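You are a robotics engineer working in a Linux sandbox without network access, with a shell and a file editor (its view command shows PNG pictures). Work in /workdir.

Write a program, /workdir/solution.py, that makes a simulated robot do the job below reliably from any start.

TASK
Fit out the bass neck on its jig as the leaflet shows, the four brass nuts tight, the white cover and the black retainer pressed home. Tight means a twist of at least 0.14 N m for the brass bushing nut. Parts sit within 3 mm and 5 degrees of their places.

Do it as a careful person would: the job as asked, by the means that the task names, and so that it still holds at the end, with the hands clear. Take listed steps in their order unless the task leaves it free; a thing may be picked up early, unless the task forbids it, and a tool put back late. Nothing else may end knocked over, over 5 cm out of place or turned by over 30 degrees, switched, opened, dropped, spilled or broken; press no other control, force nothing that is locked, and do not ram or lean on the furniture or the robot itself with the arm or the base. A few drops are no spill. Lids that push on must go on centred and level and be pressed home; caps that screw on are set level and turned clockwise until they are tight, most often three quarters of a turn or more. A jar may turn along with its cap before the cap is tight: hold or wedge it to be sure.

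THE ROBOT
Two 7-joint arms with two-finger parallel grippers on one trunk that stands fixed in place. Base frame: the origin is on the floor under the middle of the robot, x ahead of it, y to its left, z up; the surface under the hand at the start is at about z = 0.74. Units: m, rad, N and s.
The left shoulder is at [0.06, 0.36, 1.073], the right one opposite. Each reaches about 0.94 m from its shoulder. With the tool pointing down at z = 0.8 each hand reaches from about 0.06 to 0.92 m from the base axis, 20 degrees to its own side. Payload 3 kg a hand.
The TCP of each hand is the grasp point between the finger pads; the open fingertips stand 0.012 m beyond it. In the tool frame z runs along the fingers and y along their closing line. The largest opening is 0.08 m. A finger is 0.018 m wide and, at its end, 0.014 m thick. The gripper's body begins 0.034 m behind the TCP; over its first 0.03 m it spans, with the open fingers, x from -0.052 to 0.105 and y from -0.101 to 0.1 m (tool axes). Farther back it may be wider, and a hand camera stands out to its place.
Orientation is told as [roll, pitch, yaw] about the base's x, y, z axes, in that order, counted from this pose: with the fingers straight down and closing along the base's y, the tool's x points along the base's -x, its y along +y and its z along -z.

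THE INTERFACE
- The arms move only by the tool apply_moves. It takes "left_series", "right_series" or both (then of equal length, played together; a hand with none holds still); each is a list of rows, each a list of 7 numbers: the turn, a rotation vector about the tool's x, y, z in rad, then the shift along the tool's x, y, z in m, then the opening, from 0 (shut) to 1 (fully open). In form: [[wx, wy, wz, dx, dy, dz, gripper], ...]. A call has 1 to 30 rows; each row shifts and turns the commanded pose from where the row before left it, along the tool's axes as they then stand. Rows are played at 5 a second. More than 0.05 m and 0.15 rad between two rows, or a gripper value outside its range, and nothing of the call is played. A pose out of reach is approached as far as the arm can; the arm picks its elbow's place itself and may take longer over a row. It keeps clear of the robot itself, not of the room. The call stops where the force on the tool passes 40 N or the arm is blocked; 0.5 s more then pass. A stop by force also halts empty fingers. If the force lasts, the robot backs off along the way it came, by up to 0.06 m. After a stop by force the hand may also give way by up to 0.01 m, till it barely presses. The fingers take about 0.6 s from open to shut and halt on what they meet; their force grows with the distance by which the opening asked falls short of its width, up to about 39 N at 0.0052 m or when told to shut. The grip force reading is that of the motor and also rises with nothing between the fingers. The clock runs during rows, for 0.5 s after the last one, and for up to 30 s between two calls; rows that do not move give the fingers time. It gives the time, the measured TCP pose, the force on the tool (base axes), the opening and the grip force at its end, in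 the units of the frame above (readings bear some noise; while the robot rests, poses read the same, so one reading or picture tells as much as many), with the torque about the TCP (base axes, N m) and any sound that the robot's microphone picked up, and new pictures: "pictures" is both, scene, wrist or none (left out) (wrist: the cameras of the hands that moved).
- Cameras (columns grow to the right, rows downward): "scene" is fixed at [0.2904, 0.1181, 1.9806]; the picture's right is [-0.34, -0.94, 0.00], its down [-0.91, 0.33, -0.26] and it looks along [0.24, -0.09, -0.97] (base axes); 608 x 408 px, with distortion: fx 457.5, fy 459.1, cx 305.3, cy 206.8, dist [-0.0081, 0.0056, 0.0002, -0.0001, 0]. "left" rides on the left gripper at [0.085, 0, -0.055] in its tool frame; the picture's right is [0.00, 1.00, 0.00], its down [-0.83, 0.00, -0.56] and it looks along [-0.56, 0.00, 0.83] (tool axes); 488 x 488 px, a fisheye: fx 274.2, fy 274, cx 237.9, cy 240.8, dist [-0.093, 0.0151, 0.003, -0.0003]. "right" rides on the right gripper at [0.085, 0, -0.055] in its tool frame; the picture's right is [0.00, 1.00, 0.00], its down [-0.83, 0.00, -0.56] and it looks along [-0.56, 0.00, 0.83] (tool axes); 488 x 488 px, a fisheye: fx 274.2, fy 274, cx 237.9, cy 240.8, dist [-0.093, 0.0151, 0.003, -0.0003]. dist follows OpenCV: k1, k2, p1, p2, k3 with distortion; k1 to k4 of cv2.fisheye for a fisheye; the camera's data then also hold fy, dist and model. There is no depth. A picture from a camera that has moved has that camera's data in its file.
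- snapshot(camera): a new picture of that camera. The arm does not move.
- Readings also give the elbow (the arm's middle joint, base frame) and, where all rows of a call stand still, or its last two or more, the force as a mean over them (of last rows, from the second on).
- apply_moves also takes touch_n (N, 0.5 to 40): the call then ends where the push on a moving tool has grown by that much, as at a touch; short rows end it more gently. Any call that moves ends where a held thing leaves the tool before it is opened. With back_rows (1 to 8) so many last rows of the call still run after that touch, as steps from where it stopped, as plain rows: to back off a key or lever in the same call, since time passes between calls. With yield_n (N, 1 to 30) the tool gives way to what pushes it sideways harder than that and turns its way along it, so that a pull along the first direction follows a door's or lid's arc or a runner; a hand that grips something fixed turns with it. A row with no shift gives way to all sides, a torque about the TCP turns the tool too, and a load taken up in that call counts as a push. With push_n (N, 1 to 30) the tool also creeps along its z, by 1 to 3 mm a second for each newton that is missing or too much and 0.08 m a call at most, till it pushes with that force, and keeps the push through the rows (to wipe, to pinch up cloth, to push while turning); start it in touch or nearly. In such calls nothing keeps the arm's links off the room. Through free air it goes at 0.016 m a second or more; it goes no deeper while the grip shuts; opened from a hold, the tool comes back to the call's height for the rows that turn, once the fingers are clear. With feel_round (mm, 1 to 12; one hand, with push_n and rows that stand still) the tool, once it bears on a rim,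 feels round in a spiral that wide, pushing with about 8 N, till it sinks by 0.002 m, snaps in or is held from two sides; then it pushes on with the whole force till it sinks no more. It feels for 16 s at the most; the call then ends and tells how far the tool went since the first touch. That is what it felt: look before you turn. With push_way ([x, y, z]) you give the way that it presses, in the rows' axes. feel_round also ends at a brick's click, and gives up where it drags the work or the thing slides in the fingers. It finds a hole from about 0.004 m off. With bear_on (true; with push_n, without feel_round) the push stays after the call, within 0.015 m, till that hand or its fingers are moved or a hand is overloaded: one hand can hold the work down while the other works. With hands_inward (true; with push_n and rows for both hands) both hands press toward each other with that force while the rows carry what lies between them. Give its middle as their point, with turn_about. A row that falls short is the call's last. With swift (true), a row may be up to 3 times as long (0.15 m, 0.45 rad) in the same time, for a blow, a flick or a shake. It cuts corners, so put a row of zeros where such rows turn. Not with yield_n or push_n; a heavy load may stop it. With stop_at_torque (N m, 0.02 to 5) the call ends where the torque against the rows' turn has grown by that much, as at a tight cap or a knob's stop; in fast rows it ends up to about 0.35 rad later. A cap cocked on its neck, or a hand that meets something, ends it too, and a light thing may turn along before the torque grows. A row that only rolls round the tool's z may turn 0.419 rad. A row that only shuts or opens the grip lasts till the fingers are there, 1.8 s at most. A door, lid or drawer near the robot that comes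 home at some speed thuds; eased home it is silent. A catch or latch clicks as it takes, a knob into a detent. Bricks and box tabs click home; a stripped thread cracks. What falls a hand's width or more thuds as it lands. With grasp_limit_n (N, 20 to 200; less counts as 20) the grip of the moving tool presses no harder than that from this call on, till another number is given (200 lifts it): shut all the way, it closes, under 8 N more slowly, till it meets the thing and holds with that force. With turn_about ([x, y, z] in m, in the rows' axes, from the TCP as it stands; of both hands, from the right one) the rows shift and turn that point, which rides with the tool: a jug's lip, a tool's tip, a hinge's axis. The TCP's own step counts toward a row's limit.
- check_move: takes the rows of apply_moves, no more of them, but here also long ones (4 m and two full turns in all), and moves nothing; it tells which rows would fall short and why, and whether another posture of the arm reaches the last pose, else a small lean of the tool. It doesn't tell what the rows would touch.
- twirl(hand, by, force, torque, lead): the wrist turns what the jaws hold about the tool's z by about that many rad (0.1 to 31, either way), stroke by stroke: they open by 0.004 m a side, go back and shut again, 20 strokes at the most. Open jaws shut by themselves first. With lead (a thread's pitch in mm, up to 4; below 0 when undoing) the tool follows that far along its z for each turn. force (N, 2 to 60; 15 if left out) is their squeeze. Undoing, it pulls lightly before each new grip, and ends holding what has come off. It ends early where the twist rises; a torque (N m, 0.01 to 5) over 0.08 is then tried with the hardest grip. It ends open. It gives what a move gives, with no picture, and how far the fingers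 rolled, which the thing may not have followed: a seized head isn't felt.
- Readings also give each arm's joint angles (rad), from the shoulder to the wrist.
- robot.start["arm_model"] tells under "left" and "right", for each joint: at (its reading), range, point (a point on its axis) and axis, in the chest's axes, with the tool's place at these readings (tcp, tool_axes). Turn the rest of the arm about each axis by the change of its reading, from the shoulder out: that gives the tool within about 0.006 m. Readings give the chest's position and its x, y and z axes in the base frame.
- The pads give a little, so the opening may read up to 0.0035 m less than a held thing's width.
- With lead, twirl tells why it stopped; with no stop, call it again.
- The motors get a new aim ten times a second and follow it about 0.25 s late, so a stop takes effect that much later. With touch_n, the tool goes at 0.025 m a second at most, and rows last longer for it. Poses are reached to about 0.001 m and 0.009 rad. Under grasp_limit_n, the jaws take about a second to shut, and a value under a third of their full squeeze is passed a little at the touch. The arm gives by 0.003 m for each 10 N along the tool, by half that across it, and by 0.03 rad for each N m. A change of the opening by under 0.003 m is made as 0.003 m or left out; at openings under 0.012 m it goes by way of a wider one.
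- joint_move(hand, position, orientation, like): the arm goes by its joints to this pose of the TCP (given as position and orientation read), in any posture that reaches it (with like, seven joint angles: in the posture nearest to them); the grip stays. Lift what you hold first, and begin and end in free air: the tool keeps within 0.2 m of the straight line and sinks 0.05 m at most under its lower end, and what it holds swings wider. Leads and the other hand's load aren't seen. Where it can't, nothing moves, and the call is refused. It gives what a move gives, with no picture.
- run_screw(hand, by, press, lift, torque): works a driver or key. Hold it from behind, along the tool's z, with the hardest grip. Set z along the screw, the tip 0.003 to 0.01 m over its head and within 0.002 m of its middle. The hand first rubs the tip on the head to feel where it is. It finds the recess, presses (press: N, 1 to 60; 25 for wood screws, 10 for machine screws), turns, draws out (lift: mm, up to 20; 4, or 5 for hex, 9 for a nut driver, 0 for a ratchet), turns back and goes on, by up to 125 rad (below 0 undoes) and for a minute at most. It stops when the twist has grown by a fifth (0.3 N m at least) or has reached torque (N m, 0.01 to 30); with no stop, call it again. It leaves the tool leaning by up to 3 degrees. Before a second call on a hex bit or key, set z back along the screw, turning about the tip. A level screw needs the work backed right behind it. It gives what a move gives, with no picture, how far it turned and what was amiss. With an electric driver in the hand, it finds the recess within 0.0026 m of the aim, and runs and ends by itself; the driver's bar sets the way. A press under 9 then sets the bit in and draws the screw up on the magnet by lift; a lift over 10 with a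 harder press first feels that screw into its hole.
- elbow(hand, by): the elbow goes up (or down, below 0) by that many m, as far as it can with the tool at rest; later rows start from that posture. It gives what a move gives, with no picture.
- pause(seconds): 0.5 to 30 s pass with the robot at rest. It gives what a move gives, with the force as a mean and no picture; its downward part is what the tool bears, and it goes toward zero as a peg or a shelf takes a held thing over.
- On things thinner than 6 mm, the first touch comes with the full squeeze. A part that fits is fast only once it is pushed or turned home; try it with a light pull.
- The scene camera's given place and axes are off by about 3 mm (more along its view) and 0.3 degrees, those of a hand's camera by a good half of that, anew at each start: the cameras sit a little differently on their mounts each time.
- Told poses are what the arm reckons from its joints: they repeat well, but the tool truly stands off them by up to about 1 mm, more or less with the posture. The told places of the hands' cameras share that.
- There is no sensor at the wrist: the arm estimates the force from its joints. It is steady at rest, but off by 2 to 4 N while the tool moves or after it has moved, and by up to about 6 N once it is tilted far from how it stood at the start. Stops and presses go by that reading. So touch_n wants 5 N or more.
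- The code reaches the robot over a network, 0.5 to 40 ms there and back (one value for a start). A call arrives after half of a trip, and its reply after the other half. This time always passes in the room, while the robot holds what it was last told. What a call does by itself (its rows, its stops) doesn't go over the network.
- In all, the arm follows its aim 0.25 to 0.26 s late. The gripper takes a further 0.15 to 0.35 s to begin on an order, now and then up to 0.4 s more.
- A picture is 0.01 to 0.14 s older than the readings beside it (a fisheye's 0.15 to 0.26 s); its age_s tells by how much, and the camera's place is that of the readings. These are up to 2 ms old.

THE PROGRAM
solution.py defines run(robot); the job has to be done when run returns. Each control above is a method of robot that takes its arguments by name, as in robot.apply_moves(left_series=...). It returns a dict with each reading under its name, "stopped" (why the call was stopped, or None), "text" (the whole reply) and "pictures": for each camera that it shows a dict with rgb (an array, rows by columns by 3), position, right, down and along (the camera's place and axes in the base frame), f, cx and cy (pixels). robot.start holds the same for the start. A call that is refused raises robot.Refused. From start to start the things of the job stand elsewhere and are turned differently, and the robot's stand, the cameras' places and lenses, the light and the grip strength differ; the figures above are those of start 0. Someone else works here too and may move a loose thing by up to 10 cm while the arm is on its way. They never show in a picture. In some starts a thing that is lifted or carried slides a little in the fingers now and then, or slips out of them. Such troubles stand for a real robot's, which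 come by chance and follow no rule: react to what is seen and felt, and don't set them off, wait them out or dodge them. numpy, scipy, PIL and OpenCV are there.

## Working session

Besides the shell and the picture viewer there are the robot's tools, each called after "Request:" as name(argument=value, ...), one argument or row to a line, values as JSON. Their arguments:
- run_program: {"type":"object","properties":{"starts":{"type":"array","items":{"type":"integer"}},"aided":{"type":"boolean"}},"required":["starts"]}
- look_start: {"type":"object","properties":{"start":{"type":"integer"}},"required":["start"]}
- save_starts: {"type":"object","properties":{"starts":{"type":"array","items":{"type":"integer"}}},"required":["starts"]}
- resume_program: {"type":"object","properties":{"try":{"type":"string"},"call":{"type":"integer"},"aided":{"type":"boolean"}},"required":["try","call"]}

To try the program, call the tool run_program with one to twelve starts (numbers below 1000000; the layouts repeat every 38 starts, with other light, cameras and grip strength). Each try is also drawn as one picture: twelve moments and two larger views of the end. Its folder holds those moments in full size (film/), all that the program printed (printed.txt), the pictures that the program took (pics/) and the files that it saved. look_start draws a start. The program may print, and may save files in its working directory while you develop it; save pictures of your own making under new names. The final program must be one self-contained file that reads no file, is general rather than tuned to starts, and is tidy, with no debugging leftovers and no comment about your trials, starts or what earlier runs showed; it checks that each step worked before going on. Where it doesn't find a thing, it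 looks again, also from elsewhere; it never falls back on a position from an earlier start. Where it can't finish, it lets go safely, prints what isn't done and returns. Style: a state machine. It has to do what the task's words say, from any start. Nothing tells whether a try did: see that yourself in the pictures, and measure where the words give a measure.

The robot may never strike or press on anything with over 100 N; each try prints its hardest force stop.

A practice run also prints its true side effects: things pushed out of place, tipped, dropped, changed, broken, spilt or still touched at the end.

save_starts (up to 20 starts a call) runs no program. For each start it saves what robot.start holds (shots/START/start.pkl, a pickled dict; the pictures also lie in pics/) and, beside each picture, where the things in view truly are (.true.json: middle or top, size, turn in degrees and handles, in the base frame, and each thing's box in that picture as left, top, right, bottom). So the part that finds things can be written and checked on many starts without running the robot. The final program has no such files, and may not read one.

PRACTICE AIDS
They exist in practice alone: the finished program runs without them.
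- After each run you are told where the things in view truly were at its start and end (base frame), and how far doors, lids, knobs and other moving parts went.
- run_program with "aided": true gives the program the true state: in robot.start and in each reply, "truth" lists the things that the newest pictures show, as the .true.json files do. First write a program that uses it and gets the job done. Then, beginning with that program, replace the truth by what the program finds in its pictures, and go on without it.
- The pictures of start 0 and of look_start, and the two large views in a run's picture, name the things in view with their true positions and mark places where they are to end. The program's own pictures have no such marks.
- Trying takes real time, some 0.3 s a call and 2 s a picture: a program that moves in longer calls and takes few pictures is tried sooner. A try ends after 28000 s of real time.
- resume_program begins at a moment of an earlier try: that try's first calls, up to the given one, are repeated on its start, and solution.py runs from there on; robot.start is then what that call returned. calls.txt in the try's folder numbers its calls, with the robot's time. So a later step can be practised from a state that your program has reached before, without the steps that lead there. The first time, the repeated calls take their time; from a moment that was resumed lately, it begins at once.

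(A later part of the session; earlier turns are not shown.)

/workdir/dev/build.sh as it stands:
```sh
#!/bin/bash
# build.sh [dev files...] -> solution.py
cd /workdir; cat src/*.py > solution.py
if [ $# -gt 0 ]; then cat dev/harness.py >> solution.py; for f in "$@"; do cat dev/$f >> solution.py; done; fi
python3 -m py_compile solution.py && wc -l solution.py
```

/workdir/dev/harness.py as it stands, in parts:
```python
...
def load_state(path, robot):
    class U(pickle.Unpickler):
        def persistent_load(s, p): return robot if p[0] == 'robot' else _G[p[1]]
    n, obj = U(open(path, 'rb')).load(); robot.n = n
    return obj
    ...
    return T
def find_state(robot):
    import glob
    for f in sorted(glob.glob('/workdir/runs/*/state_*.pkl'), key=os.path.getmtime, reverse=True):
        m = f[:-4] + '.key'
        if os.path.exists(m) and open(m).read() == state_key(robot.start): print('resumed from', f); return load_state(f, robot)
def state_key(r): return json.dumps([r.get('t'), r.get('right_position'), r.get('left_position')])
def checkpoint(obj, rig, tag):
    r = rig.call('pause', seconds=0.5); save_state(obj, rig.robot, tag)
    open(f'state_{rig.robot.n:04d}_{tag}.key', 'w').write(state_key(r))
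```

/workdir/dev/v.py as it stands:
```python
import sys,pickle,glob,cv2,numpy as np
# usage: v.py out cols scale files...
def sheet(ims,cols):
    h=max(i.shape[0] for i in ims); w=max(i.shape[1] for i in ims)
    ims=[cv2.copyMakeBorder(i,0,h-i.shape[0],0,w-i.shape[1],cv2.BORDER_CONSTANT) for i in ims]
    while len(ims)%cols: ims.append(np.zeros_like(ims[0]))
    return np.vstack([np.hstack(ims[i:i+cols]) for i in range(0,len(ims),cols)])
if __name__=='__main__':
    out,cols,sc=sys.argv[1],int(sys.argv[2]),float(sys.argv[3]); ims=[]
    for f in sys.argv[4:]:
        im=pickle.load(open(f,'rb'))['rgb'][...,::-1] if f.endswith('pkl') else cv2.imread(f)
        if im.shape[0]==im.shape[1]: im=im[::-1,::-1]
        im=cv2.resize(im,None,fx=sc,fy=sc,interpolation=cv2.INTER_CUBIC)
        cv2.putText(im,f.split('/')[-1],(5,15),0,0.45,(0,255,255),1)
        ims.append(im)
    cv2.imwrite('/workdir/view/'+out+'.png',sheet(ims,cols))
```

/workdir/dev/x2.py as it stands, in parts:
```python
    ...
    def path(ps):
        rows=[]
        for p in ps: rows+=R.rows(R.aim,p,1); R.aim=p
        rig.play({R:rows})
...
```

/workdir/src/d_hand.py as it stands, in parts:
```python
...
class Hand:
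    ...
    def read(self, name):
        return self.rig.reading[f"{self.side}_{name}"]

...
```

```bash
cd /workdir && cat src/c_camera.py src/d_hand.py
```

```text
# ---------------------------------------------------------------- pictures

CAMERA_SEAT = pose([0.085, 0, -0.055], np.c_[[0, 1, 0], unit(np.array([-0.125, 0, -0.085])), unit(np.array([-0.085, 0, 0.125]))])


def hand_boxes(width):
    """The palm, the upper fingers and the pads as (low, high) corners in the tool's frame."""
    half = width / 2 / MM
    boxes = [((-33, -104, -110), (33, 104, -33))]
    for thick, x, top, bottom in ((27, 11.5, -34, -7), (15, 9.7, -7, 12.7)):
        boxes += [((-x, half - 0.3, top), (x, half + thick, bottom)), ((-x, -half - thick, top), (x, 0.3 - half, bottom))]
    return np.array(boxes) * MM


class Picture:
    """A picture of a hand's camera, with the camera's and the tool's place when it was taken."""

    def __init__(self, shot, width, mount):
        self.rgb = shot["rgb"].astype(np.float32)
        self.focal, self.centre = np.array([shot["f"], shot["fy"]]), np.array([shot["cx"], shot["cy"]])
        self.bend = np.array(shot["dist"], float)
        axes = Rotation.from_matrix(np.c_[shot["right"], shot["down"], shot["along"]]).as_matrix()
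        self.told = pose(shot["position"], axes)
        self.place, self.tool, self.width = self.told @ mount, self.told @ inverse(CAMERA_SEAT), width

    @property
    def eye(self):
        return self.place[:3, 3]

    def from_tool(self):
        """The same picture with all places given in the tool's frame."""
        other = copy.copy(self)
        other.place, other.tool = inverse(self.tool) @ self.place, np.eye(4)
        return other

    def project(self, points):
        local = (points - self.eye) @ self.place[:3, :3]
        radius = np.hypot(local[..., 0], local[..., 1]) + 1e-12
        angle = np.arctan2(radius, local[..., 2])
        bent = angle * np.polyval(np.r_[self.bend[::-1], 1], np.minimum(angle, 1.3) ** 2)
        return local[..., :2] * (bent / radius)[..., None] * self.focal + self.centre

    def rays(self, pixels):
        flat = (np.asarray(pixels, float) - self.centre) / self.focal
        bent = np.linalg.norm(flat, axis=-1, keepdims=True) + 1e-12
        angles = np.linspace(0, 1.5, 600)
        angle = np.interp(bent, angles * np.polyval(np.r_[self.bend[::-1], 1], np.minimum(angles, 1.3) ** 2), angles)
        return np.concatenate([flat / bent * np.sin(angle), np.cos(angle)], -1) @ self.place[:3, :3].T

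    def on_level(self, pixels, height):
        rays = self.rays(pixels)
        return self.eye + rays * (height - self.eye[2]) / np.minimum(rays[..., 2:], -1e-3)

    def sample(self, pixels, image=None, how=cv2.INTER_LINEAR):
        pixels = np.asarray(pixels, np.float32)
        count = pixels.size // 2
        table = np.resize(pixels, (-(-count // 1024), 1024, 2))
        image = self.rgb if image is None else image
        values = cv2.remap(image, table, None, how, borderMode=cv2.BORDER_REPLICATE)
        return values.reshape((-1,) + image.shape[2:])[:count].reshape(pixels.shape[:-1] + image.shape[2:])

    def shows(self, points, pixels=None):
        """Which points lie in the picture and are not hidden by the hand."""
        pixels = self.project(points) if pixels is None else pixels
        size = np.array(self.rgb.shape[1::-1])
        seen = (pixels > 5).all(-1) & (pixels < size - 6).all(-1) & (np.linalg.norm(pixels - self.centre, axis=-1) < 265)
        back = inverse(self.tool)
        eye = apply(back, self.eye)
        rate = 1 / (apply(back, points) - eye + 1e-12)
        for low, high in hand_boxes(self.width):
            a, b = (low - eye) * rate, (high - eye) * rate
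            enter, leave = np.minimum(a, b).max(-1), np.maximum(a, b).min(-1)
            seen &= ~((enter < leave) & (enter < 1) & (leave > 0))
        return seen


# ---------------------------------------------------------------- fitting a shape's edges to pictures

def visible_edges(shape, place, picture, blockers=()):
    """Edge points of the placed shape that show: their indices, pixels and normals in the picture."""
    index, _ = shape.seen_from(apply(inverse(place), picture.eye))
    points = apply(place, shape.points[index])
    pixels = picture.project(points)
    seen = picture.shows(points, pixels)
    for other, there in blockers:
        back = inverse(there)
        seen &= ~other.hides(apply(back, points), apply(back, picture.eye))
    index, pixels = index[seen], pixels[seen]
    along = unit(picture.project(apply(place, shape.points[index] + 0.1 * MM * shape.ways[index])) - pixels)
    return index, pixels, along[:, ::-1] * [1, -1]


def nearest_edges(picture, pixels, normals, reach):
    """How far along each normal the best edge lies (pixels), and how clear it is (0 to 1)."""
    steps = np.arange(-reach - 1, reach + 1.01, 0.5)
    lanes = np.array([-1, 0, 1])[:, None] * (normals[:, ::-1] * [1, -1])[:, None, None]
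    spots = pixels[:, None, None] + steps[:, None, None] * normals[:, None, None] + lanes
    colours = picture.sample(spots, how=cv2.INTER_CUBIC).mean(2)
    slope = np.linalg.norm(colours[:, 2:] - colours[:, :-2], axis=2)
    peak = np.zeros(slope.shape, bool)
    peak[:, 1:-1] = (slope[:, 1:-1] >= slope[:, 2:]) & (slope[:, 1:-1] >= slope[:, :-2])
    floor = 2.5 + 0.04 * colours.mean((1, 2))
    worth = peak * np.sqrt(slope) * np.exp(-(steps[1:-1] / reach) ** 2)
    row, best = np.arange(len(pixels)), np.clip(worth.argmax(1), 1, len(steps) - 4)
    before, top, after = (slope[row, best + k] for k in (-1, 0, 1))
    offset = steps[best + 1] + 0.25 * np.clip((before - after) / np.minimum(before - 2 * top + after, -1e-6), -2, 2)
    return offset, peak[row, best] * top ** 2 / (top ** 2 + floor ** 2)


Fit = collections.namedtuple("Fit", "place support count firmness")


def fit(shape, guess, pictures, slack, reaches=(5, 3, 2, 1.5), blockers=()):
    """Moves the shape from the guess till its edges lie on those of the pictures.

    slack tells how far each of the six parts of a step may plausibly go. The result's support is the share of
    the visible edges that were found, its firmness the information that the pictures give about the step.
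    """
    place, prior = guess, np.diag(1 / np.maximum(slack, 1e-6) ** 2)
    support, count, firmness = 0.0, 0, np.zeros((6, 6))
    for reach in reaches:
        found = []
        for picture in pictures:
            index, pixels, normals = visible_edges(shape, place, picture, blockers)
            if len(index):
                offset, clear = nearest_edges(picture, pixels, normals, reach)
                points = apply(place, shape.points[index])
                pull = np.stack([((picture.project(points + 1e-5 * axis) - pixels) * normals).sum(1) / 1e-5
                                 for axis in np.eye(3)], 1)
                found.append((np.c_[pull, np.cross(points - place[:3, 3], pull)], offset, clear))
        if not found:
            return Fit(place, 0.0, 0, firmness)
        rates, offset, clear = (np.concatenate(part) for part in zip(*found))
        drift, step = step_between(guess, place), np.zeros(6)
        for width in (reach, 0.5 * reach, 0.3 * reach, 0.3 * reach):
            weight = clear / (1 + ((offset - rates @ step) / width) ** 2)
            firmness = rates.T @ (weight[:, None] * rates)
            step = np.linalg.solve(firmness + prior, rates.T @ (weight * offset) - prior @ drift)
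        place = nudged(place, step)
        support, count = float(np.mean(clear * np.exp(-((offset - rates @ step) / 0.9) ** 2))), len(offset)
    return Fit(place, support, count, firmness)


def slack(flat=0.0, height=0.0, lean=0.0, spin=0.0):
    """Plausible errors, in mm and degrees, as the six parts of a step."""
    return np.r_[np.array([flat, flat, height]) * MM, np.radians([lean, lean, spin])]


def calibrate(pictures, guess):
    """The plate's pose and the camera's true seat on its mount, from one hand's pictures of the plate."""
    posture = np.diag(slack(0.4, 0.4, 0.08, 0.08) ** 2)
    sightings = []
    for picture in pictures:
        seen = fit(PLATE, guess, [picture], slack(4, 3, 0.5, 2), (9, 7, 5, 3, 2, 1.5, 1.5))
        if seen.support > 0.35 and seen.count > 60:
            firmness = seen.firmness @ np.linalg.inv(np.eye(6) + posture @ seen.firmness)
            root = np.linalg.cholesky((firmness + firmness.T) / 2 + 1e-6 * np.eye(6)).T
            sightings.append((picture.told, inverse(picture.place) @ seen.place, root))
    if len(sightings) < 3:
        return None

    def unpack(x):
        return nudged(guess, np.r_[x[:2], 0, 0, 0, x[2]]), nudged(np.eye(4), x[3:])

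    def misfit(x):
        plate, mount = unpack(x)
        parts = [root @ step_between(plate, told @ mount @ relative) for told, relative, root in sightings]
        return np.concatenate(parts + [x[3:] / slack(2, 2, 0.25, 0.25)])

    return unpack(optimize.least_squares(misfit, np.zeros(9), x_scale=MM, loss="soft_l1").x)


# ---------------------------------------------------------------- the robot

class Trouble(Exception):
    """A step did not work out."""


class Rig:
    """The robot with its two hands and its newest readings."""

    def __init__(self, robot):
        self.robot, self.reading = robot, robot.start
        self.left, self.right = Hand(self, "left"), Hand(self, "right")
        self.hands = (self.right, self.left)

    def call(self, control, **options):
        self.reading = getattr(self.robot, control)(**options)
        return self.reading

    def play(self, series, **options):
        """Plays each hand's rows; tells whether they ran to their end."""
        length = max(len(rows) for rows in series.values())
        for first in range(0, length, 30):
            parts = {hand.side + "_series": (rows + [hand.still(rows[-1][6])] * length)[first:min(first + 30, length)]
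                     for hand, rows in series.items()}
            if self.call("apply_moves", pictures="none", **parts, **options)["stopped"]:
                return False
        return True

    def go(self, targets, speed=0.24, **options):
        """Moves the hands to their targets together; tells whether they got there without a stop."""
        count = max(hand.rows_needed(hand.aim, target, speed) for hand, target in targets.items())
        arrived = self.play({hand: hand.rows(hand.aim, target, count) for hand, target in targets.items()}, **options)
        for hand, target in targets.items():
            far, turned = gap(hand.pose, target)
            hand.aim = target if arrived and far < 6 * MM and turned < 0.05 else hand.pose
        return arrived


class Hand:
    """One arm with its gripper and camera. aim is the pose that it was last told to take."""

    def __init__(self, rig, side):
        self.rig, self.side, self.sign = rig, side, 1 if side == "left" else -1
        self.shoulder = np.array([0.06, 0.36 * self.sign, 1.073])
        self.mount, self.bias = np.eye(4), np.zeros(6)
        self.aim, self.opening = self.pose, self.width

    def read(self, name):
        return self.rig.reading[f"{self.side}_{name}"]

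    @property
    def pose(self):
        axes = Rotation.from_euler("xyz", self.read("orientation")).as_matrix() @ FINGERS_DOWN
        return nudged(pose(self.read("position"), axes), self.bias)

    @property
    def width(self):
        return self.read("width")

    def bearing(self, place):
        return math.atan2(place[1] - self.shoulder[1], place[0] - self.shoulder[0])

    def wrist(self, tool):
        """How far the last joint stands from the middle of its range at this pose."""
        return wrap(yaw_of(tool[:3, :3] @ FINGERS_DOWN) - self.bearing(tool[:3, 3]) + self.sign * math.pi / 4)

    def swing(self, start, end):
        """The turn from one pose to the other: about the vertical, the way that the wrist allows, and the rest."""
        yaw = self.wrist(end) - self.wrist(start) + self.bearing(end[:3, 3]) - self.bearing(start[:3, 3])
        return yaw, turn_vector(start[:3, :3].T @ turn(-UP * yaw) @ end[:3, :3])

    def rows_needed(self, start, end, speed):
        yaw, rest = self.swing(start, end)
        return max(1, math.ceil(gap(start, end)[0] * 5 / speed), math.ceil((abs(yaw) + np.linalg.norm(rest)) / 0.145))

    def still(self, grip=None):
        return [0.0] * 6 + [float(np.clip(self.opening / 0.08, 0, 1)) if grip is None else grip]

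    def rows(self, start, end, count):
        yaw, rest = self.swing(start, end)
        poses = [pose(start[:3, 3] + share * (end - start)[:3, 3], turn(UP * yaw * share) @ start[:3, :3] @ turn(rest * share))
                 for share in np.linspace(0, 1, count + 1)]
        steps = [inverse(a) @ b for a, b in zip(poses, poses[1:])]
        return [turn_vector(step).tolist() + step[:3, 3].tolist() + self.still()[6:] for step in steps]

    def go(self, target, speed=0.24, **options):
        return self.rig.go({self: target}, speed, **options)

    def set_opening(self, width, **options):
        self.opening = width
        self.rig.play({self: [self.still()]}, **options)

    def look(self):
        self.rig.call("pause", seconds=0.5)
        shot = self.rig.robot.snapshot(camera=self.side)["pictures"][self.side]
        picture = Picture(shot, self.width, self.mount)
        self.bias = self.bias + step_between(self.pose, picture.tool)
        return picture


def camera_on(spot, distance, yaw=0.0, pitch=0.0):
    """The tool's pose at which its camera looks straight at the spot."""
    axes = pointing(yaw, pitch)
    return pose(spot - axes @ (np.array([0.085, 0, -0.055]) + distance * np.array([-0.562, 0, 0.827])), axes)
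```

```bash
cd /workdir && cat dev/x0.py dev/x3.py dev/x4.py; cat dev/lib.py
```

```text
TINT={}
def rough_plate(p,side='right'):
    im=p.rgb+10; im/=TINT.setdefault(side,np.median(im[100:300,100:380].reshape(-1,3),0))
    m=(np.log(im[...,1]/im[...,0])>0.2)&(np.log(im[...,1]/im[...,2])>0.08)
    m=cv2.morphologyEx(m.astype(np.uint8),cv2.MORPH_OPEN,np.ones((2,2)))
    v,u=np.nonzero(m); Q=p.on_level(np.c_[u,v],PLATE_TOP); G=np.median(Q,0); Q=Q[np.linalg.norm(Q-G,axis=1)<.085]
    c,_,_=cv2.minAreaRect(Q[:,:2].astype(np.float32)*1000)
    return pose([c[0]/1000,c[1]/1000,PLATE_TOP],yaw=-math.pi/2)
def settle(h,T,tol=0.35e-3,atol=0.004,n=5):
    for i in range(n):
        e=step_between(h.pose,T)
        if np.linalg.norm(e[:3])<tol and np.linalg.norm(e[3:])<atol: break
        h.go(nudged(h.aim,e*0.7))
    print('  settle',i,mmdeg(step_between(T,h.pose)))
def calib(h,G):
    V=[]
    for yaw,pitch,d in ((0,.3,.17),(-h.sign*1.57,0.2,.15),(-h.sign*2.6,0.0,.17),(h.sign*1.2,.2,.15),(0,-0.1,.15)):
        ok=h.go(camera_on(G[:3,3],d,yaw,pitch)); V.append(h.look())
        if len(V)==1: G=rough_plate(V[0],h.side)
    G,h.mount=calibrate(V,G); print(h.side,'plate',fmt(G),'mount',fmt(h.mount))
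    return G
def things(robot,name): return [true_pose(t) for t in robot.all if t['name']==name]
def best_yaw(h,place,yaws):
    return min(yaws,key=lambda y:abs(h.wrist(pose(place,pointing(y)))))
def land(h,T,tol=0.3e-3,n=6):
    """re-approach till within tol sideways"""
    off=np.zeros(6); errs=[]
    aim=T
    for i in range(n):
        if i: h.go(nudged(aim,np.r_[.002,.002,.003,0,0,0]))
        h.go(aim); p=h.look(); e=step_between(T,p.tool)
        if np.linalg.norm(e[:2])<tol and np.linalg.norm(e[3:])<.008: break
        errs.append(step_between(aim,p.tool)); aim=nudged(T,-np.mean(errs,0))
    print('   land',i,mmdeg(e)); return p
def fresh(robot,name,near):
    c=[true_pose(t) for t in robot.truth if t['name']==name]
    return min(c,key=lambda T:np.linalg.norm(T[:2,3]-near[:2,3]))
def heading(T): return yaw_of(T[:3,:3]@FINGERS_DOWN)
def travel(h,T,z=.87):
    if h.aim[2,3]<z-.003: h.go(pose([*h.aim[:2,3],z],h.aim[:3,:3]))
    h.go(pose([*T[:2,3],max(z,T[2,3])],T[:3,:3]))
    if T[2,3]<z: h.go(T,.15)
def say(h,tag): print('   ',tag,fmt(h.pose)[:28],'F',h.read('force'),'w',h.width,h.read('grasp_force'),(h.rig.reading['stopped'] or '')[:60],[l for l in h.rig.reading['text'].split('\n') if l.startswith(('sound','heard','feel','felt','note'))])
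def do_mh(robot,R,G):
    for M,(px,py) in zip(things(robot,'machine head'),POSTS):
        goal=G@pose([px*MM,py*MM,POCKET_FLOOR-PLATE_TOP],yaw=math.copysign(math.pi/2,py))
        R.opening=.04
        for k in range(2):
            dy=wrap(yaw_of(goal)-yaw_of(M))
            def cost(y): return max(abs(R.wrist(pose(M[:3,3],pointing(y)))),abs(R.wrist(pose(goal[:3,3],pointing(y+dy)))))
            y=min((yaw_of(M)+k*math.pi/2 for k in range(4)),key=cost)
            travel(R,pose([*M[:2,3],.83],pointing(y))); p=R.look(); M2=fresh(robot,'machine head',M)
            if gap(M,M2)[0]<.003: break
            M=M2
        f=fit(MACHINE_HEAD,M,[p],slack(3,0,0,4)); print('MH',mmdeg(step_between(M,f.place)),round(f.support,2),'rel yaw',round(math.degrees(wrap(y-yaw_of(M))))); M=f.place
        T=pose(M[:3,3]+UP*.029,pointing(y)); R.go(T,.1); p=R.look()
        R.set_opening(0); held=inverse(p.tool)@M; held[1,3]=0
        travel(R,shifted(goal@inverse(held),UP*.009))
        p=land(R,shifted(goal@inverse(held),UP*.009),.5e-3); f=fit(MACHINE_HEAD,held,[p.from_tool()],slack(1.5,.3,0,3)); print('   in hand',mmdeg(step_between(held,f.place)),round(f.support,2))
        ok=R.go(shifted(R.aim,-UP*.013),.02,touch_n=7); e=step_between(goal,R.pose@held); print('   down',ok,mmdeg(e))
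        if e[2]>.002:
            rig=R.rig; rig.play({R:[R.still()]*3},push_n=8,feel_round=3); R.aim=R.pose; print('   feel',mmdeg(step_between(goal,R.pose@held)),rig.reading['text'].split('\n')[0][:300])
        R.set_opening(.024); R.go(shifted(R.aim,UP*.06),.12)
        f=fit(MACHINE_HEAD,goal,[R.look()],slack(2,0,0,4),blockers=[(PLATE,G)]); print('   placed',mmdeg(step_between(goal,f.place)),round(f.support,2))
POST=Shape([(disc(13.8),0,7.2),(disc(9.2),7.2,24.3)],creases=False)
def notes(rig): return ' | '.join(l for l in rig.reading['text'].split('\n') if not l.startswith(('left_','right_','chest','t:','truth')) and 'joints allow' not in l)[:400]
def posts_on(N): return [(POST,N@pose([x*MM,y*MM,0])) for x,y in POSTS]
def pick(robot,h,S,name,M,yaws,dz,w,sl=slack(3,0,0,4),hover=.06):
    for k in range(2):
        y=yaws(M); h.opening=w
        travel(h,pose(M[:3,3]+UP*hover,pointing(y))); p=h.look(); M2=fresh(robot,name,M)
        if gap(M,M2)[0]<.004: break
        M=M2
    f=fit(S,M,[p],sl); print(name,mmdeg(step_between(M,f.place)),round(f.support,2)); M=f.place
    T=pose(M[:3,3]+UP*dz,pointing(y)); h.go(T,.08); p=h.look(); print('   at',mmdeg(step_between(T,p.tool)))
    h.set_opening(0); held=inverse(p.tool)@M; held[1,3]=0; say(h,'closed')
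    h.go(shifted(h.aim,UP*.03),.05)
    f=fit(S,held,[h.look().from_tool()],slack(1.5,.2,0,3)); print('   in hand',mmdeg(step_between(held,f.place)),round(f.support,2),h.width)
    return held
def aim_at(h,N,S,held,spot,y,hover=.06):
    T=pose(spot+UP*hover,pointing(y)); travel(h,T); p=h.look()
    f=fit(HEAD,N,[p],slack(1.5,0,0,.3),(3,2,1.5),posts_on(N)+[(S,p.tool@held)]); print('   head',mmdeg(step_between(N,f.place)),round(f.support,2),f.count)
    g=fit(S,held,[p.from_tool()],slack(1.5,.2,0,3)); print('   in hand',mmdeg(step_between(held,g.place)),round(g.support,2),h.width)
    return f.place,p
def run(robot):
    robot=Proxy(robot); print({k:robot.start.get(k) for k in('t','right_position')}, os.getcwd())
    st=5 if robot.start['t']<162 else 4
    rig,G,robot.all=load_state(__import__('glob').glob(f'/workdir/runs/012_start{st}/state*pkl')[0],robot); R,L=rig.right,rig.left
    N=things(robot,'bass neck')[0]
    R.opening=.08
    travel(R,camera_on(N[:3,3],.16,0,.3),.9); f=fit(HEAD,N,[R.look()],slack(3,0,0,1)); print('neck',mmdeg(step_between(N,f.place)),f[1:3]); N=f.place
    R.go(pose([.5,-.25,.95],pointing()))
    grasp=pose([-.3,0,.006],pointing(0)); L.opening=.07
    travel(L,shifted(N@grasp,UP*.05)); L.go(N@grasp,.08); p=L.look(); say(L,'at grasp'); print(L.read('torque'))
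    L.set_opening(0); say(L,'closed'); held=inverse(p.tool)@N
    L.go(shifted(L.aim,UP*.015),.03); rig.call('pause',seconds=.5); say(L,'lifted'); print(L.read('torque'))
    goal=G@pose([0,0,HEAD_TOP-PLATE_TOP])
    L.go(shifted(L.aim,UP*.08),.08); say(L,'up')
    L.go(shifted(goal@inverse(held),UP*.052),.1); say(L,'over')
    R.go(camera_on(G[:3,3]+UP*.05,.17,0.5,0.2))
    def measure(tag,sl=slack(3,3,1,.7)):
        nonlocal held
        t=L.look().tool; p=R.look(); f=fit(HEAD,t@held,[p],sl,(9,6,4,3,2,1.5)); print(tag,'seen-exp',mmdeg(step_between(t@held,f.place)),'seen-goal',mmdeg(step_between(goal,f.place)),round(f.support,2)); held=inverse(t)@f.place
    measure('a')
    L.go(shifted(goal@inverse(held),UP*.046),.05); measure('b')
    for z in (.034,.022,.016,.008,.001):
        T=shifted(goal@inverse(held),UP*z)
        if z<.03: T=shifted(L.aim,UP*(z-zl))
        zl=z; L.go(T,.02); measure(f'z{z}'); say(L,'');print(L.read('torque'))
    L.set_opening(.07); measure('released'); L.go(shifted(L.aim,UP*.08)); 
    for spot in ([-.6,0,.02],[-.11,0,.025]):
      for yaw,pitch in ((0,.5),(-1.57,0.2),(0,-.1),(1.2,.2)):
        travel(L,camera_on(apply(G,spot),.14,yaw,pitch),.9); L.look()
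      R.go(pose([.5,-.3,.95],pointing()))
    travel(L,pose([.45,.5,1.0],pointing()))
    checkpoint((rig,G,robot.all),rig,'neck')
def run(robot):
    robot=Proxy(robot); rig,G,robot.all=find_state(robot); R,L=rig.right,rig.left
    N=G@pose([0,0,HEAD_TOP-PLATE_TOP]); W=things(robot,'headstock washer'); K=things(robot,'brass bushing nut')
    for k in (0,1,2,3):
        px,py=POSTS[k]
        held=pick(robot,R,WASHER,'headstock washer',W[k],lambda M:0.0,.0105,.034)
        N1,p=aim_at(R,N,WASHER,held,apply(N,[px*MM,py*MM,0]),0); goal=N1@pose([px*MM,py*MM,0])
        f=fit(POST,goal,[p],slack(1,0,0,0),(3,2,1.5),[(WASHER,p.tool@held)]); print('   post',mmdeg(step_between(goal,f.place)),round(f.support,2))
        T=pose(goal[:3,3]-pointing(0)@held[:3,3],pointing(0))+0
        R.go(shifted(T,UP*.035),.1); land(R,shifted(T,UP*.012),.4e-3)
        ok=R.go(shifted(R.aim,-UP*.013),.02,touch_n=7); print('   down',ok,mmdeg(step_between(T,R.pose)),R.width); R.look()
        R.set_opening(.03); R.go(shifted(R.aim,UP*.05),.1); p=R.look()
        f=fit(WASHER,goal,[p],slack(1,0,0,0),(3,2,1.5),posts_on(N1)); print('   placed',mmdeg(step_between(goal,f.place)),round(f.support,2),[(t['centre'],t['tilt']) for t in robot.truth if 'washer' in t['name'] and t['centre'][2]>.78])
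    checkpoint((rig,G,robot.all),rig,'washers'); print(robot.n)
    for k in (0,):
        px,py=POSTS[k]
        held=pick(robot,R,NUT,'brass bushing nut',K[k+1],lambda M:wrap(yaw_of(M)+math.pi/2,math.pi/3),.0135,.034)
        N1,p=aim_at(R,N,NUT,held,apply(N,[px*MM,py*MM,0]),0); goal=N1@pose([px*MM,py*MM,0])
        T=pose(goal[:3,3]-pointing(0)@held[:3,3],pointing(0))+0
        R.go(shifted(T,UP*.035),.1); land(R,shifted(T,UP*.014),.4e-3)
        ok=R.go(shifted(R.aim,-UP*.014),.02,touch_n=6); print('   down',ok,mmdeg(step_between(T,R.pose)),R.width); R.look()
        checkpoint((rig,G,robot.all),rig,'nut'); print(robot.n)
        for i in range(5):
            rig.call('twirl',hand='right',by=6.3,lead=1.0,torque=.2); R.aim=R.pose; print('   twirl',mmdeg(step_between(T,R.pose)),R.width,R.read('torque'),rig.reading['t'],notes(rig)); R.look()
            print([(t['centre'],t['yaw'],t['tilt']) for t in robot.truth if 'brass' in t['name'] and t['centre'][2]>.78])
"""loads the src parts into one namespace for offline work"""
import sys,glob,pickle,os
sys.path.insert(0,'/workdir/dev')
for _f in sorted(glob.glob('/workdir/src/*.py')): exec(compile(open(_f).read(),_f,'exec'))
from v import sheet
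def ori2R(o): return Rotation.from_euler('xyz',o).as_matrix()@FINGERS_DOWN
def P(f,mount=None):
    import re
    d=pickle.load(open(f,'rb'))
    if 'told' in d:
        p=Picture.__new__(Picture); p.__dict__.update(d); p.rgb=p.rgb.astype(np.float32)
        p.tool=p.told@inverse(CAMERA_SEAT)
        if mount is not None: p.place=p.told@mount
    else:
        p=Picture(d,0.08,np.eye(4) if mount is None else mount); p.truth=d.get('truth')
    p.name=f
    return p
def PP(g,mount=None): return [P(f,mount) for f in sorted(glob.glob('/workdir/runs/'+g))]
def gam(im,g=0.6): return (255*(np.clip(im,0,255)/255.)**g).astype(np.uint8)
def zoom(p,at,half,n=400,things=(),g=.7,blockers=()):
    at=np.array(at,float); a=at-p.eye; d=np.linalg.norm(a); a/=d
    r=-p.place[:3,0]; r=unit(r-a*(r@a)); dn=np.cross(a,r)
    t=(np.arange(n)+.5)/n*2-1; X,Y=np.meshgrid(t*half,t*half)
    im=gam(p.sample(p.project(at+X[...,None]*r+Y[...,None]*dn),how=cv2.INTER_CUBIC)[...,::-1],g).copy()
    for S,T in things:
        idx,_,_=visible_edges(S,T,p,blockers); Q=apply(T,S.points[idx])-p.eye; Q=Q/(Q@a)[:,None]*d
        for q in Q: cv2.circle(im,(int((q@r/half+1)/2*n),int((q@dn/half+1)/2*n)),1,(0,0,255),-1)
    return im
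def ortho(p,T,half,res=0.00025,grid=0.01,g=0.7):
    hx,hy=(half,half) if np.isscalar(half) else half
    a=np.arange(-hx,hx,res)+res/2; b=np.arange(hy,-hy,-res)-res/2; A,B=np.meshgrid(a,b)
    im=gam(p.sample(p.project(apply(T,np.stack([A,B,0*A],-1))),how=cv2.INTER_CUBIC)[...,::-1],g).copy()
    if grid:
        for x in np.arange(-int(hx/grid),int(hx/grid)+1)*grid:
            for y in np.arange(-int(hy/grid),int(hy/grid)+1)*grid:
                cv2.circle(im,(int(round((x+hx)/res-.5)),int(round((hy-y)/res-.5))),3 if abs(x)+abs(y)<1e-9 else 1,(0,255,255),-1)
    return im
def show(ims,cols,name='a'): cv2.imwrite(f'/workdir/view/{name}.png',sheet(ims,cols))
def fmt(T): return f"{(T[:3,3]*1e3).round(2).tolist()} {np.degrees(turn_vector(T)).round(2).tolist()}"
def fitpar(make,par,Ts,views,free,dof=slack(3,3,0,3),reaches=(3,2,1.5,1.5),blockers=()):
    """shape parameters + one pose per group of views"""
    par=dict(par); Ts=list(Ts); use=np.nonzero(dof>0)[0]
    for reach in reaches:
        S=make(par); D=[]
        for k in free:
            p2=dict(par); p2[k]+=1e-4; D.append((make(p2).points-S.points)/1e-4)
        A=[];b=[];w=[]
        for gi,(T,vs) in enumerate(zip(Ts,views)):
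            for v in vs:
                idx,px,n=visible_edges(S,T,v,blockers)
                if not len(idx): continue
                off,cl=nearest_edges(v,px,n,reach); pts=apply(T,S.points[idx])
                pull=np.stack([((v.project(pts+1e-5*a)-px)*n).sum(1)/1e-5 for a in np.eye(3)],1)
                J=np.zeros((len(idx),len(free)+len(use)*len(Ts)))
                for j,d in enumerate(D): J[:,j]=((d[idx]@T[:3,:3].T)*pull).sum(1)
                J[:,len(free)+gi*len(use):][:,:len(use)]=np.c_[pull,np.cross(pts-T[:3,3],pull)][:,use]*dof[use]
                A.append(J);b.append(off);w.append(cl)
        A,b,w=map(np.concatenate,(A,b,w)); x=np.zeros(A.shape[1])
        for wd in (reach,.5*reach,.3*reach,.3*reach,.3*reach):
            W=w/(1+((b-A@x)/wd)**2); x=np.linalg.solve(A.T@(W[:,None]*A)+np.eye(len(x))*2,A.T@(W*b))
        for j,k in enumerate(free): par[k]+=x[j]
        for gi in range(len(Ts)):
            st=np.zeros(6); st[use]=x[len(free)+gi*len(use):][:len(use)]*dof[use]; Ts[gi]=nudged(Ts[gi],st)
    print({k:round(float(v),2) for k,v in par.items()},'support',np.mean(w*np.exp(-((b-A@x)/.9)**2)).round(3))
    return par,Ts
def cal(g,G,n=None):
    V=PP(g,np.eye(4)); G,m=calibrate(V if n is None else V[n],G); return G,m
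```

```bash
cd /workdir && ls runs/013_start5 | tail -8; cat runs/013_start5/*.key; echo; tail -4 runs/013_start5/calls.txt | cut -c1-200; tail -3 runs/013_start5/log.txt | cut -c1-300; ls runs/014_start5; cat runs/014_start5/printed.txt; tail -3 runs/014_start5/calls.txt | cut -c1-200
```

```text
p0223_left.pkl
p0228_left.pkl
p0233_left.pkl
pics
printed.txt
solution.py
state_0237_neck.key
state_0237_neck.pkl
[265.3, [0.4994, -0.2999, 0.9519], [0.4496, 0.5, 1.0007]]
234 260.9 s apply_moves
235 261.6 s apply_moves
236 264.3 s apply_moves
237 265.3 s pause
235 t=261.6 apply_moves {'left_series': '1 rows sum [0.0, 0.0, 0.0, 0.0022, 0.0, -0.011] g=0.875'} -> stop=None position=[0.5724, 0.1996, 0.8697] orientation=[-0.006, 0.197, 1.199] force=[0.0, -0.3, -1.0] torque=[0.07, -0.03, -0.03] width=0.0696 grasp_force=0.1 :: 
236 t=264.3 apply_moves {'left_series': '10 rows sum [-0.1196, -0.1998, 1.1921, -0.0665, 0.2945, -0.1439] g=0.875'} -> stop=None position=[0.4489, 0.5007, 1.0005] orientation=[0.0, -0.002, -0.002] force=[0.9, -0.5, 0.1] torque=[0.0, -0.01, 0.05] width=0.0696 grasp_force=0.1 :: 
237 t=265.3 pause {'seconds': 0.5} -> stop=None position=[0.4994, -0.2999, 0.9519] orientation=[-0.005, 0.0, 0.005] force=[-0.2, 0.6, -0.1] torque=[0.04, -0.05, 0.02] width=0.0799 grasp_force=0.1 :: 
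calls.txt
film
film.png
printed.txt
solution.py
Traceback (most recent call last):
  File "solution.py", line 623, in run
    robot=Proxy(robot); rig,G,robot.all=find_state(robot); R,L=rig.right,rig.left
                        ^^^^^^^^^^^^^^^
TypeError: cannot unpack non-iterable NoneType object
235 261.6 s apply_moves
236 264.3 s apply_moves
237 265.3 s pause
```

```bash
cd /workdir && python3 - <<'E'
s=open('dev/harness.py').read()
a=s.index('def find_state'); b=s.index('def state_key')
s=s[:a]+'''def find_state(robot):
    import glob
    best = None; k = json.loads(state_key(robot.start))
    for f in sorted(glob.glob('/workdir/runs/*/state_*.pkl'), key=os.path.getmtime, reverse=True):
        m = f[:-4] + '.key'
        if not os.path.exists(m): continue
        q = json.loads(open(m).read()); d = abs(q[0] - k[0]) / 1000 + np.abs(np.array(q[1:]) - np.array(k[1:])).max()
        if best is None or d < best[0] - 1e-9: best = (d, f)
    print('resume', k, best)
    if best and best[0] < .004: return load_state(best[1], robot)
'''+s[b:]
open('dev/harness.py','w').write(s)
E
dev/build.sh x0.py x4.py
```

```text
651 solution.py
```

Request:
resume_program(
  try="013_start5",
  call=237,
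  aided=true,
)

```text
start 5: the program ran to its end; ended at 569 s after 205 calls; force stops 11, the hardest at 57 N; side effects: none; picture: runs/015_start5/film.png
truly, at the start (base frame, m): machine head middle [0.322, -0.201, 0.767], turned -168.0 degrees; machine head middle [0.339, -0.314, 0.767], turned -174.0 degrees; machine head middle [0.418, -0.264, 0.767], turned -33.0 degrees; machine head middle [0.376, -0.17, 0.767], turned -173.0 degrees; bass neck middle [0.385, 0.314, 0.753], turned -93.0 degrees; headstock washer middle [0.525, -0.077, 0.757], turned -90.0 degrees; headstock washer middle [0.525, -0.129, 0.757], turned -90.0 degrees; headstock washer middle [0.525, -0.181, 0.757], turned -90.0 degrees; headstock washer middle [0.525, -0.233, 0.757], turned -90.0 degrees; bone string nut middle [0.616, -0.047, 0.754], turned -71.0 degrees; brass bushing nut middle [0.48, 0.152, 0.744], turned -113.0 degrees; brass bushing nut middle [0.458, -0.127, 0.744], turned 162.0 degrees; brass bushing nut middle [0.505, -0.383, 0.744], turned 30.0 degrees; brass bushing nut middle [0.657, -0.302, 0.744], turned -6.0 degrees; truss rod cover middle [0.538, -0.02, 0.745], turned 26.0 degrees; round string retainer middle [0.446, -0.197, 0.75], turned -77.0 degrees
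truly, at the end (base frame, m): machine head middle [0.612, 0.039, 0.797], turned -91.0 degrees; machine head middle [0.518, 0.04, 0.797], turned 90.0 degrees; machine head middle [0.612, 0.105, 0.797], turned -90.0 degrees; machine head middle [0.518, 0.105, 0.797], turned 90.0 degrees; bass neck middle [0.566, 0.366, 0.797], turned -90.0 degrees; headstock washer middle [0.588, 0.04, 0.8], turned -89.0 degrees; headstock washer middle [0.559, 0.042, 0.8], turned -101.0 degrees; headstock washer middle [0.589, 0.104, 0.8], turned -89.0 degrees; headstock washer middle [0.541, 0.104, 0.8], turned -89.0 degrees; bone string nut middle [0.615, -0.054, 0.754], turned -70.0 degrees; brass bushing nut middle [0.48, 0.152, 0.744], turned -113.0 degrees; brass bushing nut middle [0.589, 0.04, 0.805], turned 145.0 degrees; brass bushing nut middle [0.505, -0.383, 0.744], turned 30.0 degrees; brass bushing nut middle [0.657, -0.302, 0.744], turned -6.0 degrees; truss rod cover middle [0.538, -0.02, 0.745], turned 26.0 degrees; round string retainer middle [0.446, -0.197, 0.75], turned -77.0 degrees
0.0, -0.23] 0.69 810
   in hand [0.15, 0.02, 0.01] [-0.0, -0.0, -0.02] 0.64 0.0218
   post [-0.2, 0.82, 0.0] [-0.0, -0.0, 0.0] 0.59
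   land 1 [-0.04, -0.19, -0.08] [0.16, -0.14, 0.12]
   down False [0.46, -0.19, 2.82] [0.16, -0.14, 0.12] 0.0218
   placed [0.6, 0.19, 0.0] [0.0, -0.0, -0.0] 0.66 [([0.589, 0.04, 0.8], 0), ([0.559, 0.042, 0.8], 0), ([0.589, 0.104, 0.8], 0)]
headstock washer [0.9, -0.49, 0.0] [0.0, -0.0, 0.01] 0.76
   at [-2.46, 0.24, -0.31] [0.01, 0.17, -0.25]
    closed [524.53, -240.25, 766.44] [- F [-0.1, -2.7, 0.7] w 0.0218 26.9  []
   in hand [0.23, 0.0, -0.01] [-0.0, -0.0, -0.02] 0.79 0.0218
   head [-0.54, -1.12, 0.0] [0.0, -0.0, -0.38] 0.64 786
   in hand [0.17, 0.02, -0.04] [-0.0, -0.0, -0.03] 0.85 0.0218
   post [-0.09, 0.76, 0.0] [-0.0, 0.0, 0.0] 0.71
   land 2 [-0.14, 0.27, -0.46] [0.01, -0.09, 0.07]
   down False [0.26, 0.07, 2.04] [0.01, -0.09, 0.07] 0.0218
   placed [0.47, 0.14, 0.0] [-0.0, -0.0, 0.0] 0.6 [([0.589, 0.04, 0.8], 0), ([0.559, 0.042, 0.8], 0), ([0.589, 0.104, 0.8], 0), ([0.541, 0.104, 0.8], 0)]
398
brass bushing nut [1.26, -0.25, 0.0] [0.0, -0.0, 0.51] 0.88
   at [-1.15, -0.13, 0.46] [-0.27, -0.03, -0.13]
    closed [458.11, -127.37, 753.96] [- F [-1.2, -3.0, -0.6] w 0.0182 26.6  []
   in hand [0.03, 0.05, -0.05] [-0.0, -0.0, 0.18] 0.81 0.0182
   head [-0.3, -0.4, 0.0] [0.0, -0.0, -0.29] 0.65 632
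   in hand [-0.01, 0.06, -0.04] [-0.0, -0.0, 0.07] 0.82 0.0182
   land 1 [0.33, -0.09, -0.31] [0.21, -0.04, -0.14]
   down False [0.03, 0.01, 8.49] [0.21, -0.04, -0.14] 0.0182
427
   twirl [0.95, 0.35, 7.22] [0.25, -0.12, -0.76] 0.0295 [0.21, 0.01, -0.03] 450.0 stops so far: 11, the hardest at 57 N | fingers rolled: 6.301 | strokes: 4
[([0.589, 0.04, 0.809], 150.0, 0)]
   twirl [1.26, -0.04, 6.21] [0.6, -0.82, -1.78] 0.0295 [0.14, -0.07, 0.04] 479.4 stops so far: 11, the hardest at 57 N | fingers rolled: 6.301 | strokes: 4
[([0.589, 0.04, 0.808], 149.0, 0)]
   twirl [0.6, 0.18, 5.48] [0.34, -0.78, -2.88] 0.0295 [0.25, -0.03, 0.03] 509.3 stops so far: 11, the hardest at 57 N | fingers rolled: 6.301 | strokes: 4
[([0.589, 0.04, 0.807], 147.0, 0)]
   twirl [0.02, 0.28, 4.58] [0.88, -1.14, -4.34] 0.0295 [0.22, 0.01, -0.03] 538.7 stops so far: 11, the hardest at 57 N | fingers rolled: 6.301 | strokes: 4
[([0.589, 0.04, 0.806], 146.0, 0)]
   twirl [-0.37, -0.49, 4.54] [0.39, -1.27, -5.76] 0.0293 [0.13, 0.04, -0.05] 568.4 stops so far: 11, the hardest at 57 N | fingers rolled: 6.301 | strokes: 4
[([0.589, 0.04, 0.805], 145.0, 0)]
```

```bash
cd /workdir && cat runs/015_start5/printed.txt | cut -c1-220; grep -n "twirl" runs/015_start5/log.txt | cut -c1-400
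```

```text
resume [265.3, [0.4996, -0.3002, 0.9518], [0.4493, 0.4999, 1.0007]] (np.float64(0.00030000000000002247), '/workdir/runs/013_start5/state_0237_neck.pkl')
headstock washer [0.73, -0.37, -0.0] [-0.0, 0.0, -0.01] 0.77
   at [-0.3, -0.86, 0.29] [-0.2, -0.03, 0.11]
    closed [525.42, -78.22, 767.04] [-0 F [0.1, -0.7, 1.0] w 0.0218 27.4  []
   in hand [-0.0, 0.02, -0.0] [0.0, -0.0, 0.01] 0.74 0.0218
   head [0.82, 0.11, 0.0] [0.0, -0.0, -0.19] 0.67 625
   in hand [-0.05, 0.0, 0.02] [0.0, 0.0, -0.01] 0.61 0.0218
   post [-0.54, -0.25, -0.0] [-0.0, 0.0, 0.0] 0.69
   land 2 [0.36, -0.06, 0.18] [0.23, 0.09, 0.1]
   down False [-0.34, -0.36, 3.98] [0.23, 0.09, 0.1] 0.0218
   placed [0.25, -0.03, 0.0] [-0.0, -0.0, 0.0] 0.66 [([0.59, 0.04, 0.8], 0)]
headstock washer [0.74, -0.08, 0.0] [0.0, -0.0, -0.02] 0.76
   at [0.22, 0.24, 1.39] [-0.09, 0.04, 0.03]
    closed [526.56, -126.24, 773.14] [- F [-1.3, 3.7, 13.0] w 0.0012 27.4  []
   in hand [-0.12, -0.26, -0.0] [-0.0, 0.0, -0.0] 0.23 0.0012
   head [0.56, 0.41, 0.0] [0.0, -0.0, -0.37] 0.67 717
   in hand [0.8, 0.19, 0.01] [0.0, -0.0, 0.0] 0.35 0.0012
   post [-0.53, -0.28, 0.0] [-0.0, 0.0, -0.0] 0.65
   land 5 [7.71, 4.17, 13.9] [0.57, -1.6, -0.32]
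   down False [7.81, 4.37, 25.9] [0.51, -1.54, -0.27] 0.0012
   placed [0.56, -1.08, 0.0] [-0.0, 0.0, -0.0] 0.35 [([0.589, 0.04, 0.8], 0), ([0.559, 0.042, 0.8], 0)]
headstock washer [0.41, -0.46, 0.0] [-0.0, 0.0, 0.03] 0.75
   at [-0.51, -0.04, -1.1] [0.48, 0.11, 0.16]
    closed [525.9, -188.5, 765.65] [0.2 F [-1.6, 0.1, 1.9] w 0.0218 26.9  []
   in hand [0.23, 0.02, 0.01] [0.0, -0.0, -0.03] 0.83 0.0218
   head [-0.46, -0.97, 0.0] [0.0, 0.0, -0.23] 0.69 810
   in hand [0.15, 0.02, 0.01] [-0.0, -0.0, -0.02] 0.64 0.0218
   post [-0.2, 0.82, 0.0] [-0.0, -0.0, 0.0] 0.59
   land 1 [-0.04, -0.19, -0.08] [0.16, -0.14, 0.12]
   down False [0.46, -0.19, 2.82] [0.16, -0.14, 0.12] 0.0218
   placed [0.6, 0.19, 0.0] [0.0, -0.0, -0.0] 0.66 [([0.589, 0.04, 0.8], 0), ([0.559, 0.042, 0.8], 0), ([0.589, 0.104, 0.8], 0)]
headstock washer [0.9, -0.49, 0.0] [0.0, -0.0, 0.01] 0.76
   at [-2.46, 0.24, -0.31] [0.01, 0.17, -0.25]
    closed [524.53, -240.25, 766.44] [- F [-0.1, -2.7, 0.7] w 0.0218 26.9  []
   in hand [0.23, 0.0, -0.01] [-0.0, -0.0, -0.02] 0.79 0.0218
   head [-0.54, -1.12, 0.0] [0.0, -0.0, -0.38] 0.64 786
   in hand [0.17, 0.02, -0.04] [-0.0, -0.0, -0.03] 0.85 0.0218
   post [-0.09, 0.76, 0.0] [-0.0, 0.0, 0.0] 0.71
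   land 2 [-0.14, 0.27, -0.46] [0.01, -0.09, 0.07]
   down False [0.26, 0.07, 2.04] [0.01, -0.09, 0.07] 0.0218
   placed [0.47, 0.14, 0.0] [-0.0, -0.0, 0.0] 0.6 [([0.589, 0.04, 0.8], 0), ([0.559, 0.042, 0.8], 0), ([0.589, 0.104, 0.8], 0), ([0.541, 0.104, 0.8], 0)]
398
brass bushing nut [1.26, -0.25, 0.0] [0.0, -0.0, 0.51] 0.88
   at [-1.15, -0.13, 0.46] [-0.27, -0.03, -0.13]
    closed [458.11, -127.37, 753.96] [- F [-1.2, -3.0, -0.6] w 0.0182 26.6  []
   in hand [0.03, 0.05, -0.05] [-0.0, -0.0, 0.18] 0.81 0.0182
   head [-0.3, -0.4, 0.0] [0.0, -0.0, -0.29] 0.65 632
   in hand [-0.01, 0.06, -0.04] [-0.0, -0.0, 0.07] 0.82 0.0182
   land 1 [0.33, -0.09, -0.31] [0.21, -0.04, -0.14]
   down False [0.03, 0.01, 8.49] [0.21, -0.04, -0.14] 0.0182
427
   twirl [0.95, 0.35, 7.22] [0.25, -0.12, -0.76] 0.0295 [0.21, 0.01, -0.03] 450.0 stops so far: 11, the hardest at 57 N | fingers rolled: 6.301 | strokes: 4
[([0.589, 0.04, 0.809], 150.0, 0)]
   twirl [1.26, -0.04, 6.21] [0.6, -0.82, -1.78] 0.0295 [0.14, -0.07, 0.04] 479.4 stops so far: 11, the hardest at 57 N | fingers rolled: 6.301 | strokes: 4
[([0.589, 0.04, 0.808], 149.0, 0)]
   twirl [0.6, 0.18, 5.48] [0.34, -0.78, -2.88] 0.0295 [0.25, -0.03, 0.03] 509.3 stops so far: 11, the hardest at 57 N | fingers rolled: 6.301 | strokes: 4
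[([0.589, 0.04, 0.807], 147.0, 0)]
   twirl [0.02, 0.28, 4.58] [0.88, -1.14, -4.34] 0.0295 [0.22, 0.01, -0.03] 538.7 stops so far: 11, the hardest at 57 N | fingers rolled: 6.301 | strokes: 4
[([0.589, 0.04, 0.806], 146.0, 0)]
   twirl [-0.37, -0.49, 4.54] [0.39, -1.27, -5.76] 0.0293 [0.13, 0.04, -0.05] 568.4 stops so far: 11, the hardest at 57 N | fingers rolled: 6.301 | strokes: 4
[([0.589, 0.04, 0.805], 145.0, 0)]
191:428 t=450.0 twirl {'hand': 'right', 'by': 6.3, 'lead': 1.0, 'torque': 0.2} -> stop=None position=[0.5889, 0.0399, 0.8202] orientation=[0.005, -0.001, -0.014] force=[-0.1, -1.5, 1.6] torque=[0.21, 0.01, -0.03] width=0.0295 grasp_force=0.0 :: stops so far: 11, the hardest at 57 N | fingers rolled: 6.301 | strokes: 4
194:431 t=479.4 twirl {'hand': 'right', 'by': 6.3, 'lead': 1.0, 'torque': 0.2} -> stop=None position=[0.589, 0.0397, 0.819] orientation=[0.011, -0.012, -0.032] force=[-0.8, -1.0, 0.3] torque=[0.14, -0.07, 0.04] width=0.0295 grasp_force=0.1 :: stops so far: 11, the hardest at 57 N | fingers rolled: 6.301 | strokes: 4
197:434 t=509.3 twirl {'hand': 'right', 'by': 6.3, 'lead': 1.0, 'torque': 0.2} -> stop=None position=[0.5885, 0.0396, 0.8183] orientation=[0.007, -0.012, -0.052] force=[0.1, -1.6, 1.6] torque=[0.25, -0.03, 0.03] width=0.0295 grasp_force=0.1 :: stops so far: 11, the hardest at 57 N | fingers rolled: 6.301 | strokes: 4
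200:437 t=538.7 twirl {'hand': 'right', 'by': 6.3, 'lead': 1.0, 'torque': 0.2} -> stop=None position=[0.5877, 0.0396, 0.8175] orientation=[0.016, -0.018, -0.075] force=[0.2, -1.6, -0.3] torque=[0.22, 0.01, -0.03] width=0.0295 grasp_force=0.1 :: stops so far: 11, the hardest at 57 N | fingers rolled: 6.301 | strokes: 4
203:440 t=568.4 twirl {'hand': 'right', 'by': 6.3, 'lead': 1.0, 'torque': 0.2} -> stop=None position=[0.5872, 0.0393, 0.8176] orientation=[0.009, -0.021, -0.101] force=[0.1, -0.8, -0.3] torque=[0.13, 0.04, -0.05] width=0.0293 grasp_force=0.0 :: stops so far: 11, the hardest at 57 N | fingers rolled: 6.301 | strokes: 4
```

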